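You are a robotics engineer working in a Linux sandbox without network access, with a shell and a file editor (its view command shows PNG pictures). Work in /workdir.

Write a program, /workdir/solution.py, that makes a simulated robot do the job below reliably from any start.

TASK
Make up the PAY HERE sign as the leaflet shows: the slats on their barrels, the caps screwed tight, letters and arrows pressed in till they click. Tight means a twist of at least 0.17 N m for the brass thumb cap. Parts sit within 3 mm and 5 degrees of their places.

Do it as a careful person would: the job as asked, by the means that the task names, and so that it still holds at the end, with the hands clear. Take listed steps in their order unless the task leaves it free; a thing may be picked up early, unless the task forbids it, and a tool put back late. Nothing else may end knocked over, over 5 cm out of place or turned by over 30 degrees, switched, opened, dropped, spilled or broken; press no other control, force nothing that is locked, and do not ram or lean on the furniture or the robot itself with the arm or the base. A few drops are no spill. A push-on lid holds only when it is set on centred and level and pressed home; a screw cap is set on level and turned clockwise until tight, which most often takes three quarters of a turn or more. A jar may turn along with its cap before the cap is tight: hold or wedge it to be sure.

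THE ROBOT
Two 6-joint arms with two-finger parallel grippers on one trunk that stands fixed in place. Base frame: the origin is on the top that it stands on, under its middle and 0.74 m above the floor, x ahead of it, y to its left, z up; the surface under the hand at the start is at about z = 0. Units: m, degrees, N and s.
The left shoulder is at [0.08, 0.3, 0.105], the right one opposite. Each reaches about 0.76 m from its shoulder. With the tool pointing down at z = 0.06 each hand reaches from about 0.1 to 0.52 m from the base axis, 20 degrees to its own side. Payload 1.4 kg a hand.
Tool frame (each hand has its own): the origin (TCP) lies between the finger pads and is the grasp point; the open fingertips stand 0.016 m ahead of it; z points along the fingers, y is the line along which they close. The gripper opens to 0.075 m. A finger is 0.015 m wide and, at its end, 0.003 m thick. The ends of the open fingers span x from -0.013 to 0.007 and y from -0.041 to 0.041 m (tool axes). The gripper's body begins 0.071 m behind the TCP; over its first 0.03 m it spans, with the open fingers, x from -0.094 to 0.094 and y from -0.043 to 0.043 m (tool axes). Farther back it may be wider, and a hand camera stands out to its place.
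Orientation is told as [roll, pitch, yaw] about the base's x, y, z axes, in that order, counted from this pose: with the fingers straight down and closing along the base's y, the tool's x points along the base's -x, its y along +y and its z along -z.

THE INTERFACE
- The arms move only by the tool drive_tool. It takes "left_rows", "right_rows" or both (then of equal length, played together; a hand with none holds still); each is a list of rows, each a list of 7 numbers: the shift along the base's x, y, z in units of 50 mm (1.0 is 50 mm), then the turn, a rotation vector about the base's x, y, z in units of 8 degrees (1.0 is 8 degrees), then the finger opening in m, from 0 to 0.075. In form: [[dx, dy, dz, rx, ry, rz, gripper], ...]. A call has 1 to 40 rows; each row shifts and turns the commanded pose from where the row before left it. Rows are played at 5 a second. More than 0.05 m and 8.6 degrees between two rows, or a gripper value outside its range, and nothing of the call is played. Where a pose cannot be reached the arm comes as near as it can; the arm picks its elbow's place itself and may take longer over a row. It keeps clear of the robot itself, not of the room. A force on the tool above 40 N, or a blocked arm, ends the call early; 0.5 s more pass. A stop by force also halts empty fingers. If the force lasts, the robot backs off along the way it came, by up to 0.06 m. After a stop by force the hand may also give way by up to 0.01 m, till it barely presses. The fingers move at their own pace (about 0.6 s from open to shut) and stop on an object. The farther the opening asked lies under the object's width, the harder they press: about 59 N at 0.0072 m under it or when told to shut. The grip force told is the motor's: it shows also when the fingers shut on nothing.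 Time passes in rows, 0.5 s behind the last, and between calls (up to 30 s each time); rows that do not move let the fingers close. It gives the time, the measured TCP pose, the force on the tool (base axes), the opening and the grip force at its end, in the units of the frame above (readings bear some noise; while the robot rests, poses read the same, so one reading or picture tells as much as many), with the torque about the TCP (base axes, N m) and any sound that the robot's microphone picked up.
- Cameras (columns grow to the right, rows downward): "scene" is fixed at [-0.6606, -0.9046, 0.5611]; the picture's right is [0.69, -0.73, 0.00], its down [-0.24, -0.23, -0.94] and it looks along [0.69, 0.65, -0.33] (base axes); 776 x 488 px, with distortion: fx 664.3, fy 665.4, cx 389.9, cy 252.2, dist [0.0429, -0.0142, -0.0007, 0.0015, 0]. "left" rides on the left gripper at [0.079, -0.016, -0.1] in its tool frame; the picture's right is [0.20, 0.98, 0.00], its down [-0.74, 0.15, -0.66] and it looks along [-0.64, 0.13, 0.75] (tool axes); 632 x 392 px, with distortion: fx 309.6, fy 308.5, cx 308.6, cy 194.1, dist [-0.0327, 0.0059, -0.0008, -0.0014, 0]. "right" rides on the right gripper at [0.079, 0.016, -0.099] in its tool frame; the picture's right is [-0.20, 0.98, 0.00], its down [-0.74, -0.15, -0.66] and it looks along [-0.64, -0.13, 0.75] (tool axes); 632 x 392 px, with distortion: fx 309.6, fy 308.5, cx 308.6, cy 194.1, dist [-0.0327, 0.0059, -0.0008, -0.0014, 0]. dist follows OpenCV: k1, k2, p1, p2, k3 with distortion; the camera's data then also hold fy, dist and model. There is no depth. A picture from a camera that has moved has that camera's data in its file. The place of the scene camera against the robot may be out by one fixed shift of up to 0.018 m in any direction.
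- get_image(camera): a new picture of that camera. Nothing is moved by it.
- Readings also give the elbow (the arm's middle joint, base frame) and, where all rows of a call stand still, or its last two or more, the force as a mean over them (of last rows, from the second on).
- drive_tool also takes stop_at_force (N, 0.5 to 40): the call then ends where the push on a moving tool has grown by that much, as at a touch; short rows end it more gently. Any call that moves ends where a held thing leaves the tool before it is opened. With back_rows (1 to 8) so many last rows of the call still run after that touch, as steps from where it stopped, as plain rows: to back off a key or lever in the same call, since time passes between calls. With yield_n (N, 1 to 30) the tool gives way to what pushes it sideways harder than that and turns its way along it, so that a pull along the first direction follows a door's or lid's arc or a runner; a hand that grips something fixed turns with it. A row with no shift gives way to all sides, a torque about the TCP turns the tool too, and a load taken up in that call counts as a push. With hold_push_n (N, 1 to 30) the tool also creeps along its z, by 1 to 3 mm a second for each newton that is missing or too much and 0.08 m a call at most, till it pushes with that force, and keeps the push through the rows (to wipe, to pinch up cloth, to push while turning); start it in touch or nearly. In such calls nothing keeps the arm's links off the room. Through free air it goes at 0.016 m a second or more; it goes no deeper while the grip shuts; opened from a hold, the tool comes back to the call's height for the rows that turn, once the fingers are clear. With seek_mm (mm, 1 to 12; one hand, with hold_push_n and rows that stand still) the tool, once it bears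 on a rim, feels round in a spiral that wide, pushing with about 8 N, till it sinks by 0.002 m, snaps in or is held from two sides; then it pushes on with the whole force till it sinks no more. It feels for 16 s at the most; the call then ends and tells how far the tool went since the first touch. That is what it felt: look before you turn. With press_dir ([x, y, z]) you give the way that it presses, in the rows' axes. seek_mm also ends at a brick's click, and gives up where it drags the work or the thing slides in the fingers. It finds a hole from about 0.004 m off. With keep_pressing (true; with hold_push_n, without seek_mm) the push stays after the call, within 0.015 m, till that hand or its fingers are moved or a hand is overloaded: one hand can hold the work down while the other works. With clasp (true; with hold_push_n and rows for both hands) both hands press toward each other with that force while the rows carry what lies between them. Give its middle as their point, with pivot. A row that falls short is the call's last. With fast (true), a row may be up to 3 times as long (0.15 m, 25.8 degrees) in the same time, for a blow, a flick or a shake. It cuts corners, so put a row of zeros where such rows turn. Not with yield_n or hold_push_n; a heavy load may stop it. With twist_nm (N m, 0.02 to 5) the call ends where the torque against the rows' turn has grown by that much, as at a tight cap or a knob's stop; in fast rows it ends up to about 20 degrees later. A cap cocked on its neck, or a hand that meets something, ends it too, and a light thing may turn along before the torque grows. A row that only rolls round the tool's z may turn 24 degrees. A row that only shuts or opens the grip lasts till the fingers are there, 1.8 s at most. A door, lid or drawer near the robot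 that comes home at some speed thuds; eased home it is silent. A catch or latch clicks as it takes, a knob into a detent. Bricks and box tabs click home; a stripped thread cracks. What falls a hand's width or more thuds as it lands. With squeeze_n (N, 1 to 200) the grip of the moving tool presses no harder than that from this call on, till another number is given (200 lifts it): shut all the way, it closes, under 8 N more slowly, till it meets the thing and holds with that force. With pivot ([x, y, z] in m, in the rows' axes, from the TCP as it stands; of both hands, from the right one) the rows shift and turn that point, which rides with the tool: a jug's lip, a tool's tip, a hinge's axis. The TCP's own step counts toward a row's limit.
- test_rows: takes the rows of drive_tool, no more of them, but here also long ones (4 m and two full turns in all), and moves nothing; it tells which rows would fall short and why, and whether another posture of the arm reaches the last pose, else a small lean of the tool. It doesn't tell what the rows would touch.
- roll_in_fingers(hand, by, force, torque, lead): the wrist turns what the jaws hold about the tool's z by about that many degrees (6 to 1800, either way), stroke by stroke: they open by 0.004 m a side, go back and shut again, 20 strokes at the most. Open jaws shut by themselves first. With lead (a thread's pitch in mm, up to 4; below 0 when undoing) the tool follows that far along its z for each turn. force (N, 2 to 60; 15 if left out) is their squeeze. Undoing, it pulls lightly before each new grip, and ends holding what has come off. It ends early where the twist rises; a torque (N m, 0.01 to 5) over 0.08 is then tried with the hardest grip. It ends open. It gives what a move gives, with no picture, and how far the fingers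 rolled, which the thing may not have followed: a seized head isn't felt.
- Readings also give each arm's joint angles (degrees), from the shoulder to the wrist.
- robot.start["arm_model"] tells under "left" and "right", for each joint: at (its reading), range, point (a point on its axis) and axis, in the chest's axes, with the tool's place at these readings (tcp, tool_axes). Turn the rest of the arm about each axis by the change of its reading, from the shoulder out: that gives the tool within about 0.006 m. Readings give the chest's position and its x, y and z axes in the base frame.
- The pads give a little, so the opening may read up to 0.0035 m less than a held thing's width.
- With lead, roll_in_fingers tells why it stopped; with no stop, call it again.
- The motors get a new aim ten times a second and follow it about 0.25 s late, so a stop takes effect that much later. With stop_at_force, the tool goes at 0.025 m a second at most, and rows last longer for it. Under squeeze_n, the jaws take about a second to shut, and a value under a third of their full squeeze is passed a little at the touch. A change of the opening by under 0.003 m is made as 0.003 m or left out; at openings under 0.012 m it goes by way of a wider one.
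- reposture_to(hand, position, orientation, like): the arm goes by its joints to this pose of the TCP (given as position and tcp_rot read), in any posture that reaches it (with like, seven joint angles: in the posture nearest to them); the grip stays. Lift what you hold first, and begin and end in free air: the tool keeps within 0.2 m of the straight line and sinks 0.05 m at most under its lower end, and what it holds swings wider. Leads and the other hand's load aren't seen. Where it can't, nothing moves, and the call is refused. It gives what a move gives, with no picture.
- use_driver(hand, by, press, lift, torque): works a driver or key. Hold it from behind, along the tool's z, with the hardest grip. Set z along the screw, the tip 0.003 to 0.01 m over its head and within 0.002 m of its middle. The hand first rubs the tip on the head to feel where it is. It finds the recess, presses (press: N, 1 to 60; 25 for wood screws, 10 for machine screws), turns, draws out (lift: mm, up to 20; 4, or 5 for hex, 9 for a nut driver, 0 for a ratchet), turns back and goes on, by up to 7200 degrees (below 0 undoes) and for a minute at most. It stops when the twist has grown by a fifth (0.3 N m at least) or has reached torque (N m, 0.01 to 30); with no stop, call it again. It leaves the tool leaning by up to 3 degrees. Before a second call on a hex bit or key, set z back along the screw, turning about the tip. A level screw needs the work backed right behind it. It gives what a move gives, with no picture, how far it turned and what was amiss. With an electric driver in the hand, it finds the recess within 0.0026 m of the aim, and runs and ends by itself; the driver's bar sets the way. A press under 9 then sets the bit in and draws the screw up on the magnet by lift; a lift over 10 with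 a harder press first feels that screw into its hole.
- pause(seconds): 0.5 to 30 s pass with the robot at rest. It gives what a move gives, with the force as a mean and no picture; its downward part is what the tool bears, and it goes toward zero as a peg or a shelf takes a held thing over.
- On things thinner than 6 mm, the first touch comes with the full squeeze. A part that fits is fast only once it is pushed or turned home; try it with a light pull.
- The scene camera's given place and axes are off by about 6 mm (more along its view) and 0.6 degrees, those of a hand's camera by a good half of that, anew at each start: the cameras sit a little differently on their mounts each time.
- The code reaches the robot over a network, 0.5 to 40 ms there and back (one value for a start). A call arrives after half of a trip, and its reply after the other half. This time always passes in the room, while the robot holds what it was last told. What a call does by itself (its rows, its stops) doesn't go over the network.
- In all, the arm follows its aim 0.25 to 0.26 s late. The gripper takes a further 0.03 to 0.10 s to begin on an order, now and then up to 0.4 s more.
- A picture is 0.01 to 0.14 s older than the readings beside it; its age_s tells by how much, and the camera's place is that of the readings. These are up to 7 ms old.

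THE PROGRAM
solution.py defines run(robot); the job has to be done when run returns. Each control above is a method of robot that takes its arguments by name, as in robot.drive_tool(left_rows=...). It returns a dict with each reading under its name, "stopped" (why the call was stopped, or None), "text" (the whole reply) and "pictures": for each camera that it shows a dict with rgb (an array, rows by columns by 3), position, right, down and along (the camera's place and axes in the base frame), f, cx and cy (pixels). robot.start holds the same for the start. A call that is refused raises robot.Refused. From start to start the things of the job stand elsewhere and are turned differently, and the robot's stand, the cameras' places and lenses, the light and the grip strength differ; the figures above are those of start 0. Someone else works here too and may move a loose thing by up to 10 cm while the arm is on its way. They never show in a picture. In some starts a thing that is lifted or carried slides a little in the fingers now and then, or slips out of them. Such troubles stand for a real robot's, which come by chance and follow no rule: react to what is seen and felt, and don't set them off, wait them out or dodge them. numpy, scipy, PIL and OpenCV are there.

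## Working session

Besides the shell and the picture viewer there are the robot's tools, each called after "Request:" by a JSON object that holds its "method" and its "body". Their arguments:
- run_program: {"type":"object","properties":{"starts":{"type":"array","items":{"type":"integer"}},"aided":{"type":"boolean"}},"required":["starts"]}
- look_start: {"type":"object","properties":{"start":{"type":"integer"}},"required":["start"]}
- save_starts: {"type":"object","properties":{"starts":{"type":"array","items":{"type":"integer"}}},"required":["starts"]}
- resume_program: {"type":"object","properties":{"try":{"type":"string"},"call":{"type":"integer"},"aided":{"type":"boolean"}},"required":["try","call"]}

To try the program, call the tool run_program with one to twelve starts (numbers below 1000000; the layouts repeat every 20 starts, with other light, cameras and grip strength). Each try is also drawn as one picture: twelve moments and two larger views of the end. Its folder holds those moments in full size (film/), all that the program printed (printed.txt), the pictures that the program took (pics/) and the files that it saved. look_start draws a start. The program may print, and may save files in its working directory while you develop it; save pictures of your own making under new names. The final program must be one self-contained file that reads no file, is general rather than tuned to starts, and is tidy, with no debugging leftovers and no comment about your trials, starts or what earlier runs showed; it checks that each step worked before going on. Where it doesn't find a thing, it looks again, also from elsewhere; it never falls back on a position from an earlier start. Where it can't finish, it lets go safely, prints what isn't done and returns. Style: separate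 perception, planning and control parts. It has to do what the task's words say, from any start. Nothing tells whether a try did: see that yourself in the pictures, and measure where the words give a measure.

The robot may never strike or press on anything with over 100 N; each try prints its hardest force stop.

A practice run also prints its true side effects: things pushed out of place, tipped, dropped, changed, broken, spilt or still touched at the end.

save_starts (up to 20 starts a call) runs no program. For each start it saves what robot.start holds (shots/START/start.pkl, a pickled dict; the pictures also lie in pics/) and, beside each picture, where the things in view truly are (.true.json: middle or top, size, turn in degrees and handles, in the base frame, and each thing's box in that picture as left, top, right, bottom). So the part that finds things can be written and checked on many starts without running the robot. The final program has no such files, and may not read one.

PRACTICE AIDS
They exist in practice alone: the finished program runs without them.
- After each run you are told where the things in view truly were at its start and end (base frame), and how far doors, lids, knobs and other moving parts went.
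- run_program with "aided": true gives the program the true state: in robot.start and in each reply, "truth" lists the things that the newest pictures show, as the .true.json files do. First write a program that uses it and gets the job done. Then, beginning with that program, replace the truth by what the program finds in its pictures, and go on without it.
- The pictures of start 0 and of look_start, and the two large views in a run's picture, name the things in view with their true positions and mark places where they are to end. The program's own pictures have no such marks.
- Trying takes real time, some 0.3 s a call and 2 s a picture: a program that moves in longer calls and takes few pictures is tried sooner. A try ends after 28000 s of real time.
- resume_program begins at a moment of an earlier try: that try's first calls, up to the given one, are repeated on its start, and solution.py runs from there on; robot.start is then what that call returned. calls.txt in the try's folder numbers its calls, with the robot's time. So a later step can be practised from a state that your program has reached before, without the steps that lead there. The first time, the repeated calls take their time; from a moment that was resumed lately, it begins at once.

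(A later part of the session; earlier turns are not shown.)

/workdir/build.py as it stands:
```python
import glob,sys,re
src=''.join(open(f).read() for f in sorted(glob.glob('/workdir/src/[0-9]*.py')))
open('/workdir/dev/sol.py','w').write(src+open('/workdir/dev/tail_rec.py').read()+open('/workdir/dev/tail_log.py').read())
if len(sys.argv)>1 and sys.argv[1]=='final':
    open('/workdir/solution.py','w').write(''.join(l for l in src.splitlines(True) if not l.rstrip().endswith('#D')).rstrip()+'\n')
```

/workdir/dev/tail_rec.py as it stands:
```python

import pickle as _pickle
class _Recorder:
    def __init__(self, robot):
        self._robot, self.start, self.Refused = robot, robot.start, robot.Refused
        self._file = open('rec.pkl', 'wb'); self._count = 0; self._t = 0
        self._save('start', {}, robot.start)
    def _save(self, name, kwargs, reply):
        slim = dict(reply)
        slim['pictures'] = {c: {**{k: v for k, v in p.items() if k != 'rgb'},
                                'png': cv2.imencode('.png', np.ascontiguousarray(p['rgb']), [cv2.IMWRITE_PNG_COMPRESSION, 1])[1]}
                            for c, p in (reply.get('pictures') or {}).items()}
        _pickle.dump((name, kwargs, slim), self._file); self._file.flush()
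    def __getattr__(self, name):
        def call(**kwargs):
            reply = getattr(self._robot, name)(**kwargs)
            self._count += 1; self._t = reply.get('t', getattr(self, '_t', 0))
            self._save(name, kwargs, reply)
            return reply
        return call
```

```bash
cd /workdir; cat src/40_tracking.py; sed -n 296,357p src/50_finding.py
```

```text
# =====================================================================
# Perception: pictures, and fitting a model's edges to them
# =====================================================================

# Colour mixes that grow as an edge is crossed from the inside out; ANY takes every change.
RED_FALLS, RED_RISES, BLUE_FALLS = (-1, 0, 0), (1, 0, 0), (0, 0, -1)
REDNESS_FALLS, YELLOW_FALLS, ANY = (-0.7, 0.7, 0), (-0.5, -0.2, 0.7), (0, 0, 0)
LIGHT_RISES, LIGHT_FALLS = (0.33, 0.33, 0.33), (-0.33, -0.33, -0.33)
HIDDEN = 9.0


@dataclass
class Edges:
    """Points on a model's edges, with the edge's direction, its outside and its colour change."""
    points: np.ndarray
    along: np.ndarray
    outward: np.ndarray
    mix: np.ndarray

    def __len__(self):
        return len(self.points)

    def __getitem__(self, keep):
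        return Edges(self.points[keep], self.along[keep], self.outward[keep], self.mix[keep])

    def mixed(self, mix):
        return Edges(self.points, self.along, self.outward, np.broadcast_to(mix, self.points.shape))

    def placed(self, T):
        return Edges(apply(T, self.points), self.along @ T[:3, :3].T, self.outward @ T[:3, :3].T, self.mix)

    def facing(self, eye):
        """Which points have their side face turned to the eye."""
        sight = eye - self.points
        return np.sum(sight * self.outward, axis=1) / norm(sight)

    @staticmethod
    def join(parts):
        return Edges(*(np.vstack([getattr(p, name) for p in parts]) for name in ("points", "along", "outward", "mix")))


def line_edges(start, end, outward, spacing, mix, margin=0.0012):
    length = norm(end - start)
    margin = min(margin, length / 2)
    count = max(1, int((length - 2 * margin) / spacing + 1))
    along = (end - start) / length
    points = start + along * (margin + (np.arange(count)[:, None] + 0.5) / count * (length - 2 * margin))
    return Edges(points, *(np.tile(v, (count, 1)).astype(float) for v in (along, outward, mix)))


def ring_edges(ring, z, spacing, mix, margin=0.0012):
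    ring = at_height(ring, z)
    return Edges.join([line_edges(a, b, np.cross(b - a, (0, 0, 1)) / norm(b - a), spacing, mix, margin)
                       for a, b in zip(ring, np.roll(ring, -1, axis=0))])


def circle_edges(centre, z, radius, count, mix):
    outward = at_height(circle(1.0, count), 0)
    return Edges(outward * radius + (*centre, z), np.cross((0, 0, 1), outward), outward, np.tile(mix, (count, 1)))


def cylinder_sides(centre, top, bottom, radius, eye, mix):
    sight = eye[:2] - centre
    spread_angle = np.arccos(min(1.0, radius / max(norm(sight), 1e-6)))
    sides = []
    for sign in (-1, 1):
        outward = rz(np.arctan2(sight[1], sight[0]) + sign * spread_angle)[:, 0]
        sides.append(line_edges(outward * radius + (*centre, top), outward * radius + (*centre, bottom),
                                outward, 0.002, mix))
    return Edges.join(sides)


LETTER_EDGES = {kind: Edges.join([ring_edges(ring, 0, 0.0022, BLUE_FALLS) for ring in rings])
                for kind, rings in OUTLINES.items()}
SLAT_RIM = ring_edges(footprint("oak"), 0, 0.008, ANY, 0.003)
SLAT_HOLES = {slat: Edges.join([circle_edges(c, 0, PEG_HOLE_RADIUS, 8, RED_RISES) for c in peg_holes(slat)]
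                               + [circle_edges((x, 0), 0, END_HOLE_RADIUS, 14, RED_RISES) for x in (-STUD_X, STUD_X)])
              for slat in SLATS}
PLATE_RIM = ring_edges(footprint("plate"), 0, 0.006, RED_RISES, 0.004)
TOP_MARKS = [np.array([(-5.3, 71.8), (5.3, 71.8), (0, 82.8)]) * MM + (x, 0) for x in (-0.0196, 0.0196)]
PLATE_MARKS = Edges.join([ring_edges(mark, 0, 0.002, RED_FALLS, 0.002) for mark in TOP_MARKS])


@functools.lru_cache(maxsize=None)
def letter_mask(kind):
    mask = np.zeros((120, 120), np.uint8)
    return cv2.fillPoly(mask, [np.round(ring[:, ::-1] * 2000 + 60).astype(np.int32) for ring in OUTLINES[kind]], 1)


def in_letter(kind, points):
    """Which points lie within a letter's outline."""
    cells = np.clip(np.round(points[..., :2] * 2000 + 60).astype(int), 0, 119)
    return letter_mask(kind)[cells[..., 0], cells[..., 1]] > 0


def rounded_edges(rim, z, inward, eye, radius=LETTER_ROUNDING):
    """Where the rounded edge at the height z shows as an outline; inward is the way along z into the body."""
    sight = eye - rim.points - (0, 0, z)
    angle = np.arctan2(np.abs(np.sum(sight * rim.outward, axis=1)), sight[:, 2])[:, None]
    shift = (np.cos(angle) - 1) * rim.outward + (1 - np.sin(angle)) * np.array([0, 0, inward])
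    return replace(rim, points=rim.points + (0, 0, z) + radius * shift)


def outline_edges(kind, eye):
    """The edges by which a part stands out from whatever lies behind it, as in the fingers."""
    if kind not in LETTERS:
        edges = model_edges(kind, eye)
        return edges.mixed(ANY) if kind in BRASS else edges
    rim = LETTER_EDGES[kind].mixed(REDNESS_FALLS if kind == "arrow" else ANY)
    side_pixels = rim.facing(eye) * LETTER_BODY * 310 / norm(eye)
    fading = 3 if kind == "arrow" else 1   # red fades into the shade toward the foot
    top, foot = rounded_edges(rim, 0, -1, eye), rounded_edges(rim, -LETTER_BODY, 1, eye, fading * LETTER_ROUNDING)
    sight = (eye - foot.points)[:, :2] / (eye[2] + LETTER_BODY)
    way = (foot.points + rim.outward * 0.0012)[:, :2] + sight * np.linspace(0.2, 1.1, 5)[:, None, None] * LETTER_BODY
    return Edges.join([top[side_pixels < 0.3], foot[~in_letter(kind, way).any(axis=0) & (side_pixels > 3)]])


def model_edges(kind, eye):
    """The edges of a part that show from the point eye, given in the part's axes."""
    if kind == "arrow":
        rim = LETTER_EDGES[kind]
        crease = replace(rim, points=rim.points - LETTER_ROUNDING / 2 * (rim.outward + (0, 0, 0.6)))
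        return Edges.join([outline_edges(kind, eye), crease[rim.facing(eye) > 0.15].mixed(RED_FALLS)])
    if kind in LETTERS:
        return LETTER_EDGES[kind]
    if kind in BRASS:
        radius, bevel = (BARREL_RADIUS, 0) if kind == "barrel" else (CAP_RADIUS, 0.0006)
        rim = circle_edges((0, 0), -bevel, radius - bevel / 2, 36, YELLOW_FALLS)
        foot = circle_edges((0, 0), bevel / 2 - HEIGHT[kind], radius, 36, YELLOW_FALLS)
        parts = [rim[rim.facing(eye) < 0], foot[foot.facing(eye) > 0.05],
                 cylinder_sides(np.zeros(2), -bevel, -HEIGHT[kind], radius, eye, YELLOW_FALLS)]
        if kind == "barrel":
            parts += [circle_edges((0, 0), 0, BORE_RADIUS, 20, RED_RISES), rim[rim.facing(eye) > 0.15].mixed(RED_FALLS)]
        return Edges.join(parts)
    if kind in SLATS:
        facing = SLAT_RIM.facing(eye)
        against_top = YELLOW_FALLS if kind == "oak" else ANY
        return Edges.join([SLAT_HOLES[kind], SLAT_RIM[facing < -0.01].mixed(against_top),
                           SLAT_RIM[facing > 0.45].mixed(RED_FALLS)])
    facing = PLATE_RIM.facing(eye)
    top, foot = (rounded_edges(PLATE_RIM, z, inward, eye, PLATE_ROUNDING) for z, inward in ((0, -1), (-HEIGHT[kind], 1)))
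    studs = [circle_edges(stud, STUD_LENGTH, STUD_RADIUS - 0.0009, 12, BLUE_FALLS)
             for stud in STUDS if norm(eye - (*stud, STUD_LENGTH)) < 0.22]
    return Edges.join([top[facing < -0.01], foot[facing > 0.05], PLATE_RIM[facing > 0.45].mixed((0, -1, 0)), PLATE_MARKS]
                      + studs)


@functools.lru_cache(maxsize=None)
def folds(kind):
    """The edges all round a part's body, and for each point the normals of the two faces that meet there."""
    if kind in BRASS:
        rim, depth = circle_edges((0, 0), 0, footprint(kind).max(), 36, ANY), HEIGHT[kind]
    else:
        rim, depth = LETTER_EDGES[kind], LETTER_BODY
    up = np.tile((0, 0, 1.0), (len(rim), 1))
    pieces = [(rim, up), (rim.placed(flat(0, 0, -depth)), -up)]
    for ring in OUTLINES.get(kind, ()):
        normals = np.cross(at_height(np.roll(ring, -1, axis=0) - ring, 0), (0, 0, 1))
        normals /= norm(normals)[:, None]
        for corner, before, after in zip(ring, np.roll(normals, 1, axis=0), normals):
            if np.cross(before, after)[2] > 0:
                edges = line_edges(np.r_[corner, 0], np.r_[corner, -depth], before, 0.0022, ANY)
                pieces.append((edges, np.tile(after, (len(edges), 1))))
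    edges = Edges.join([edges for edges, _ in pieces])
    return edges, edges.outward, np.vstack([normals for _, normals in pieces])


def unhidden(kind, edges, eye):
    """The edge points that a letter's own body does not hide."""
    sight = eye - edges.points
    way = edges.points + sight / norm(sight)[:, None] * np.arange(0.002, 0.05, 0.003)[:, None, None]
    inner = np.all([in_letter(kind, way + (*aside, 0)) for aside in circle(0.0008, 4)], axis=0)
    return edges[~np.any(inner & (np.abs(way[..., 2] + LETTER_BODY / 2) < LETTER_BODY / 2 - 0.0004), axis=0)]


def underside_edges(kind, eye):
    """What shows of a letter's pegs, or of the hole in a brass part's foot."""
    beyond = -HEIGHT[kind] - eye[2]
    if kind in BRASS:
        hole = circle_edges((0, 0), -HEIGHT[kind], BORE_RADIUS, 20, RED_RISES if kind == "barrel" else ANY)
        return hole[:len(hole) * (beyond > 0.22 * norm(eye))]
    tips = Edges.join([circle_edges(peg, -HEIGHT[kind], PEG_RADIUS, 8, ANY) for peg in PEGS[kind]])
    sides = [cylinder_sides(peg, -LETTER_BODY, -HEIGHT[kind], PEG_RADIUS, eye, ANY) for peg in PEGS[kind]]
    return unhidden(kind, Edges.join(sides + [tips[tips.facing(eye) * beyond < 0]]), eye)


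def toppled_edges(kind, up, eye):
    """The edges of a part that has its direction up upward: its outline, the rims of its well lit faces and its underside's."""
    edges, first, second = folds(kind)
    sight = eye - edges.points
    shown = np.array([np.sum(sight * normals, axis=1) > 0.05 * norm(sight) for normals in (first, second)])
    outline, sole = replace(edges, outward=first + second), shown[0] != shown[1]
    if kind in BRASS:
        parts = [outline[sole].mixed(YELLOW_FALLS), underside_edges(kind, eye),
                 cylinder_sides(np.zeros(2), 0, -HEIGHT[kind], footprint(kind).max(), eye, YELLOW_FALLS)]
        if kind == "barrel" and eye[2] > 0.22 * norm(eye):
            parts.append(circle_edges((0, 0), 0, BORE_RADIUS, 20, RED_RISES))
        return Edges.join(parts)
    light = np.maximum([first @ up, second @ up], 0)
    creases = replace(edges, outward=(second - first) * np.sign(light[0] - light[1])[:, None])
    creases, lit = creases[shown.all(axis=0) & (np.abs(light[0] - light[1]) > 0.5)], np.sum(light * shown, axis=0) > 0.5
    parts = ([outline[sole].mixed(REDNESS_FALLS), creases.mixed(RED_FALLS)] if kind == "arrow" else
             [outline[sole & lit].mixed(BLUE_FALLS), outline[sole & ~lit], creases.mixed(BLUE_FALLS)])
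    return Edges.join([unhidden(kind, Edges.join(parts), eye), underside_edges(kind, eye)])


def finger_edges(eye, opening):
    """The outline of both fingers, in the tool's axes."""
    parts = []
    for side in (-1, 1):
        outer = finger_points(FINGER_OUTER, side, opening)
        pad_shows = (eye[1] - side * opening / 2) * side < 0
        inner = finger_points(FINGER_BACK if pad_shows else FINGER_FRONT, side, opening)
        parts += [line_edges(a, b, (0, side, 0), 0.002, LIGHT_RISES, 0.002) for a, b in zip(outer[:2], outer[1:3])]
        if opening > 0.008:
            parts += [line_edges(a, b, (0, -side, 0), 0.003, LIGHT_RISES, 0.003) for a, b in zip(inner, inner[1:])]
        tip = finger_points([(FINGER_OUTER[0] + FINGER_FRONT[0]) / 2] * 3, side, opening)
        parts.append(Edges(tip, *(np.tile(v, (3, 1)) for v in ((0, 1.0, 0), (0, 0, 1.0), LIGHT_RISES))))
    edges = Edges.join(parts)
    return edges[edges.points[:, 2] > -0.045]


class View:
    """A hand camera's picture, with the arm's readings at that moment."""

    def __init__(self, hand, picture, opening, lag=0.0):
        self.hand, self.opening, self.lag = hand, opening, lag
        self.rgb = np.asarray(picture["rgb"], np.uint8)
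        self.focal = np.array([picture["f"], picture.get("fy", picture["f"])])
        self.centre = np.array([picture["cx"], picture["cy"]])
        self.dist = np.array(picture.get("dist", np.zeros(5)), float)
        axes = Rotation.from_matrix(np.c_[picture["right"], picture["down"], picture["along"]]).as_matrix()
        self.camera = pose(axes, picture["position"])   # as read; replaced by the estimate
        self.q = inverse(hand, self.camera @ inv(CAMERA_MOUNT[hand]))
        self.mount = CAMERA_MOUNT[hand]
        self.white = np.full(3, 150.0, np.float32)   # the table's colour

    def colours(self, blur):
        """The picture with the table's colour as 1."""
        return cv2.GaussianBlur(self.rgb / self.white, (0, 0), blur)

    def softened(self, blur):
        view = copy.copy(self)
        view.rgb = cv2.GaussianBlur(self.rgb, (0, 0), blur)
        return view

    @functools.lru_cache(maxsize=2)
    def slopes(self):
        smooth = self.colours(0.8) * 150
        return [cv2.Sobel(smooth, cv2.CV_32F, 1 - k, k, scale=1 / 8) for k in (0, 1)]

    @property
    def tool(self):
        return self.camera @ inv(self.mount)

    def project(self, points):
        """Pixels for points in the camera's axes; those far outside the picture stay outside."""
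        depth = np.maximum(points[..., 2], 0.005)
        x, y = points[..., 0] / depth, points[..., 1] / depth
        k1, k2, p1, p2 = self.dist[:4]
        r2 = np.minimum(x * x + y * y, 3.0)
        radial = 1 + k1 * r2 + k2 * r2 * r2
        xc, yc = np.clip(x, -2, 2), np.clip(y, -2, 2)
        u = x * radial + 2 * p1 * xc * yc + p2 * (r2 + 2 * xc * xc)
        v = y * radial + p1 * (r2 + 2 * yc * yc) + 2 * p2 * xc * yc
        return np.stack([u, v], axis=-1) * self.focal + self.centre

    def pixels(self, points):
        return self.project(apply(inv(self.camera), points))

    def ground(self, pixels, z):
        """The points at the height z that lie behind these pixels."""
        K = np.array([[self.focal[0], 0, self.centre[0]], [0, self.focal[1], self.centre[1]], [0, 0, 1]])
        plane = cv2.undistortPoints(np.asarray(pixels, float).reshape(-1, 1, 2), K, self.dist)[:, 0]
        rays = at_height(plane, 1) @ self.camera[:3, :3].T
        return self.camera[:3, 3] + rays * ((z - self.camera[2, 3]) / np.minimum(rays[:, 2], -0.05))[:, None]

    @staticmethod
    def sample(image, pixels, method=cv2.INTER_LINEAR, outside=0.0):
        """The image's values at an array of pixels."""
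        grid = pixels.reshape(-1, 2).astype(np.float32)
        count = len(grid)
        grid = np.vstack([grid, np.zeros((1024 - count % 1024, 2), np.float32)]).reshape(-1, 1024, 2)
        values = cv2.remap(image, grid, None, method, borderValue=outside)
        return values.reshape(-1, *image.shape[2:])[:count].reshape(pixels.shape[:-1] + image.shape[2:])

    def shows(self, cover, inside):
        """Which of these points, given in the camera's axes, nothing hides."""
        height = inside @ self.camera[2, :3] + self.camera[2, 3]
        over = self.sample(cover, self.project(inside), cv2.INTER_NEAREST, HIDDEN)
        return (over < height + 0.002) & (inside[..., 2] > 0.02)

    def change(self, pixels, normals, mix):
        """How fast the colour mix grows along the normals."""
        slope = sum(self.sample(image, pixels) * normals[..., k:k + 1] for k, image in enumerate(self.slopes()))
        return np.where(np.any(mix, axis=-1), np.sum(slope * mix, axis=-1), 0.5 * norm(slope))

    def blot(self, cover, inside, height, grow):
        if inside[:, 2].min() > 0.01:
            hull = cv2.convexHull(np.clip(self.project(inside), -3000, 3000).round().astype(np.int32))
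            cv2.fillConvexPoly(cover, hull, height)
            cv2.polylines(cover, [hull], True, height, 2 * grow + 1)

    def cover(self, bodies=(), grow=3):
        """For each pixel, the height of what stands in front: the gripper or one of these clouds of points."""
        cover = np.full(self.rgb.shape[:2], HIDDEN, np.float32)
        cover[3:-3, 3:-3] = -1
        for body in sorted(bodies, key=lambda points: points[:, 2].max()):
            self.blot(cover, apply(inv(self.camera), body), float(body[:, 2].max()), grow)
        cover[:3] = cover[-3:] = cover[:, :3] = cover[:, -3:] = HIDDEN
        tip = np.vstack([FINGER_OUTER[:2], FINGER_FRONT[:2], FINGER_BACK[:2]])
        root = np.vstack([FINGER_OUTER[1:], FINGER_FRONT[1:], FINGER_BACK[1:]])
        half = max(0.048, self.opening / 2 + 0.026)
        rack = [(x, y, z) for x in (0.0, 0.009) for y in (-half, half) for z in (-0.060, -0.09)]
        for piece in [finger_points(piece, side, self.opening) for piece in (tip, root) for side in (-1, 1)] + [rack]:
            self.blot(cover, apply(inv(self.mount), piece), HIDDEN, grow)
        return cover

    def trace(self, edges, X):
        """The pixels of a model's edges and their outward normals, for its pose X in the camera."""
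        pixels = self.project(apply(X, edges.points))
        along = self.project(apply(X, edges.points + edges.along * 1e-4)) - pixels
        outward = self.project(apply(X, edges.points + edges.outward * 1e-4)) - pixels
        normals = along[:, ::-1] * (1, -1) / np.maximum(norm(along), 1e-9)[:, None]
        return pixels, normals * np.where(np.sum(normals * outward, axis=1) < 0, -1, 1)[:, None]


@dataclass
class Fit:
    """A model's pose in the camera; the picture alone says weight @ change + misfit = 0."""
    X: np.ndarray
    weight: np.ndarray
    misfit: np.ndarray
    shown: float            # share of the edge points that are visible
    met: np.ndarray         # for each of those, whether the picture has an edge there
    crosswise: np.ndarray   # the same, for the edges that run across the model's x
    scatter: float          # pixels
    strain: float           # how much picture and prior disagree

    @property
    def found(self):
        return float(self.met.mean())

    @property
    def soundness(self):
        """As found; but long edges alone meet a picture anywhere along their length, so the others count apart."""
        return min(self.found, (self.crosswise.sum() + 8) / (len(self.crosswise) + 8))

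    def weakened(self, factor):
        return replace(self, weight=self.weight / factor, misfit=self.misfit / factor)


def edge_search(view, pixels, normals, mix, reach):
    """Offsets along the normals to the nearest clear edges, and their strengths."""
    offsets = np.arange(-reach - 0.5, reach + 0.6, 0.5)
    lines = pixels[:, None] + normals[:, None] * offsets[:, None]
    aside = normals[:, None, ::-1] * (1, -1)
    slope = sum(view.change(lines + k * aside, normals[:, None], mix[:, None]) for k in (-1, 0, 1)) / 3
    before, here, after = slope[:, :-2], slope[:, 1:-1], slope[:, 2:]
    merit = np.where((here >= before) & (here > after), np.sqrt(np.maximum(here, 0)), 0)
    best = np.argmax(merit * np.exp(-0.5 * (offsets[1:-1] / reach) ** 2), axis=1)
    rows = np.arange(len(best))
    last = len(offsets) - 1
    low, peak, high = (slope[rows, np.clip(best + k, 0, last)] for k in (-1, 1, 3))
    fine = np.clip(0.5 * (low - high) / np.minimum(low - 2 * peak + high, -1e-6), -0.5, 0.5)
    return offsets[best + 1] + fine, merit[rows, best] ** 2


def fit_edges(view, edges_from, start, sigma, cover, reaches=(6, 3, 2, 1.5), prior=None):
    """Fits a model to the picture from the pose start; prior and sigma say what is known without it."""
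    X, prior = start, start if prior is None else prior
    belief = np.diag(1 / sigma) if np.ndim(sigma) == 1 else np.linalg.cholesky(np.linalg.inv(sigma)).T
    belief = np.block([[belief, np.zeros((6, 1))], [np.zeros((1, 6)), 1 / 0.2]])
    for reach in reaches:
        edges = edges_from(inv(X)[:3, 3])
        pixels, normals = view.trace(edges, X)
        seen = view.shows(cover, apply(X, edges.points))
        if seen.sum() < 10:
            return None
        edges, pixels, normals = edges[seen], pixels[seen], normals[seen]
        offset, strength = edge_search(view, pixels, normals, edges.mix, reach)
        clear = np.clip((strength - 0.8) / 2.5, 0, 1)
        target = pixels + normals * offset[:, None]
        noise = 0.25 * np.sqrt(max(1.0, clear.sum() / 40))
        bloom = 0.0
        for width in (reach, max(0.5 * reach, 0.9), max(0.35 * reach, 0.8)):
            inside = apply(X, edges.points)
            residual = np.sum(normals * (view.project(inside) - target), axis=1) + bloom
            pull = normals * view.focal / inside[:, 2:]
            pull = np.c_[pull, -np.sum(pull * inside[:, :2], axis=1) / inside[:, 2]] @ X[:3, :3]
            w = np.sqrt(clear) * np.clip(1 - (residual / (1.5 * width)) ** 2, 0, 1) / noise
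            J = np.c_[pull, np.cross(edges.points, pull), np.ones(len(w))] * w[:, None]
            off = np.r_[difference(prior, X), bloom]
            change = -np.linalg.solve(J.T @ J + belief.T @ belief, J.T @ (residual * w) + belief.T @ belief @ off)
            X, bloom = X @ step(change[:6]), bloom + change[6]
    residual = residual + (J @ change) / np.maximum(w, 1e-9)
    rows = np.vstack([np.c_[J[:, 6], J[:, :6], residual * w], np.r_[belief[6, 6], np.zeros(6), belief[6, 6] * bloom]])
    reduced = np.linalg.qr(rows, mode="r")[1:7, 1:]
    met = (clear > 0.2) & (np.abs(residual) < 0.9)
    scatter = float(np.sqrt(np.mean(residual[met] ** 2))) if met.any() else 9.0
    strain = float(np.sum(reduced[:, 6] ** 2) + np.sum((belief[:6, :6] @ difference(prior, X)) ** 2))
    return Fit(X, reduced[:, :6], reduced[:, 6], float(seen.mean()), met, met[np.abs(edges.outward[:, 0]) > 0.5], scatter, strain)


def best_match(view, edges_from, candidates, cover, soft=5.0):
    """The candidate pose (in the camera) whose edges meet the picture's best, and its score from 0 to 1."""
    candidates = np.asarray(candidates)
    edges = edges_from(inv(candidates[len(candidates) // 2])[:3, 3])
    edges = edges[::max(1, len(edges) // 70)]
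    turns, shifts = candidates[:, :3, :3].transpose(0, 2, 1), candidates[:, None, :3, 3]
    pixels, along, outward = (view.project(p @ turns + shifts) for p in (
        edges.points, edges.points + edges.along * 1e-4, edges.points + edges.outward * 1e-4))
    normals = (along - pixels)[..., ::-1] * (1, -1)
    normals /= np.maximum(norm(normals), 1e-9)[..., None]
    normals *= np.sign(np.sum(normals * (outward - pixels), axis=-1))[..., None]
    seen = view.shows(cover, edges.points @ turns + shifts)
    merit = np.clip(np.tanh(view.change(pixels, normals, edges.mix) / soft), -0.3, 1)
    score = np.sum(merit * seen, axis=1) / np.maximum(seen.sum(axis=1), max(8, 0.7 * seen.sum(axis=1).max()))
    return candidates[np.argmax(score)], float(score.max())


def jiggled(T, shift, pace, yaws=(0.0,)):
    """Poses on a grid round T, shifted in its own plane and turned about its own z."""
    steps = np.arange(-round(shift / pace), round(shift / pace) + 1) * pace
    turned = np.array([T @ pose(rz(yaw)) for yaw in yaws])
    poses = np.repeat(turned[None], len(steps) ** 2, axis=0)
    poses[:, :, :3, 3] += (np.array(list(itertools.product(steps, steps))) @ T[:3, :2].T)[:, None]
    return poses.reshape(-1, 4, 4)


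    return [guess[1:] for guess in guesses[:count] if guess[0] > max(0.5, guesses[0][0] - 0.12)]


def stance_guesses(view, kind, pixel, floor, cover, count=5):
    """The poses, in any stance on a top of this height, whose edges agree best with the picture round this pixel."""
    per_mm = MM * view.focal[0] / norm(view.ground(pixel, floor + 0.015)[0] - view.camera[:3, 3])
    soft, matches = view.softened(1.2 * per_mm), []
    for stance in stances(kind):
        heights = apply(stance, corners(kind))[:, 2]
        x, y, _ = view.ground(pixel, floor + (heights.mean() + heights.max()) / 2)[0]
        for yaw in np.arange(0, 360, 12 if kind in LETTERS or overturn(stance) == 1 else 360) * DEG:
            poses = inv(view.camera) @ jiggled(flat(x, y, floor, yaw), 0.016, 0.002) @ stance
            matches.append(best_match(soft, functools.partial(toppled_edges, kind, stance[2, :3]), poses, cover, 4 / per_mm))
    return [view.camera @ X for X, _ in sorted(matches, key=lambda match: -match[1])[:count]]


def measure(view, kind, guess, cover, shift=0.003, give=1):
    """The pose and fit of a part that lies near the pose guess; give widens what is allowed in height and tilt."""
    on_slat = kind in BRASS and guess[2, 3] > PLATE_SIZE[2] + SLAT_TOP   # brass mirrors the wood
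    edges_from = (functools.partial(toppled_edges, kind, guess[2, :3]) if overturn(guess) else
                  functools.partial(outline_edges if on_slat else model_edges, kind))
    level = pose(guess[:3, :3].T, middle_of(kind))
    pace = max(1.3 * norm((guess - view.camera)[:3, 3]) / view.focal[0], shift / 10)
    yaws = np.arange(-6, 7, 3) * DEG if kind in LETTERS or overturn(guess) == 1 else (0,)
    start, _ = best_match(view, edges_from, inv(view.camera) @ jiggled(guess @ level, shift, pace, yaws) @ inv(level), cover)
    lever = adjoint(level) * spread(5, 0.6 * give, (2.6 if tilt_of(guess) > 8 * DEG else 0.7) * give ** 0.4, 8)
    fit = fit_edges(view, edges_from, start, lever @ lever.T, cover, (3, 2, 1.5) if give == 1 else (5, 3, 2, 1.5))
    return (view.camera @ fit.X, fit) if fit else (guess, None)


def underside_evidence(view, kind, T, cover):
    """How strongly the picture speaks for or against the pegs or the hole that would show in the pose T."""
    X = inv(view.camera) @ T
    edges = underside_edges(kind, inv(X)[:3, 3])
    edges = edges[view.shows(cover, apply(X, edges.points))]
    if len(edges) < 4:
        return 0.0
    pixels, normals = view.trace(edges, X)
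    contrast = np.median(edge_search(view, pixels, normals, edges.mix, 1.5)[1]) / np.median(norm(view.sample(view.colours(2), pixels)))
    return float(np.log(np.clip(contrast / (5.5 if kind in BRASS else 2), 0.4, 4))) * len(edges) / 20


def shows_brass(view, T, cover):
    """Whether the picture has brass round the point T rather than steel; None if it does not tell."""
    points = apply(T, at_height(np.vstack([(0, 0), circle(0.0015, 6), circle(0.003, 10)]), 0))
    inside = apply(inv(view.camera), points)
    if not np.all(view.shows(cover, inside) & steep(view, points) & (norm(inside) < 0.35)):
        return None
    tints = np.sort(part_tint(view.sample(view.colours(0.6), view.project(inside)), "cap"))
    log('    stud tint', tints[:3] * 100, norm(inside[0]))  #D
    return True if tints[1] > 0.21 else False if tints[1] < 0.05 else None


def quality(fit):
    if fit is None:
        return 0.0
    return fit.found * min(1.0, 0.1 + fit.shown) - 0.3 * max(0.0, fit.scatter - 0.2) - min(0.1, 0.002 * fit.strain)


PAD_MIDDLE = pose(None, (0, 0, 0.011))
```

```bash
cd /workdir; python3 build.py && cp dev/sol.py solution.py; cd dev; (python3 mock.py "[15]" > ../tmp/m1.txt 2>&1 &); python3 mock.py "[3]"; sleep 25; cat ../tmp/m1.txt
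```

```text
3 cpu 52s sim 1339s calls 489 undone [] plans 25 search 0 []
```

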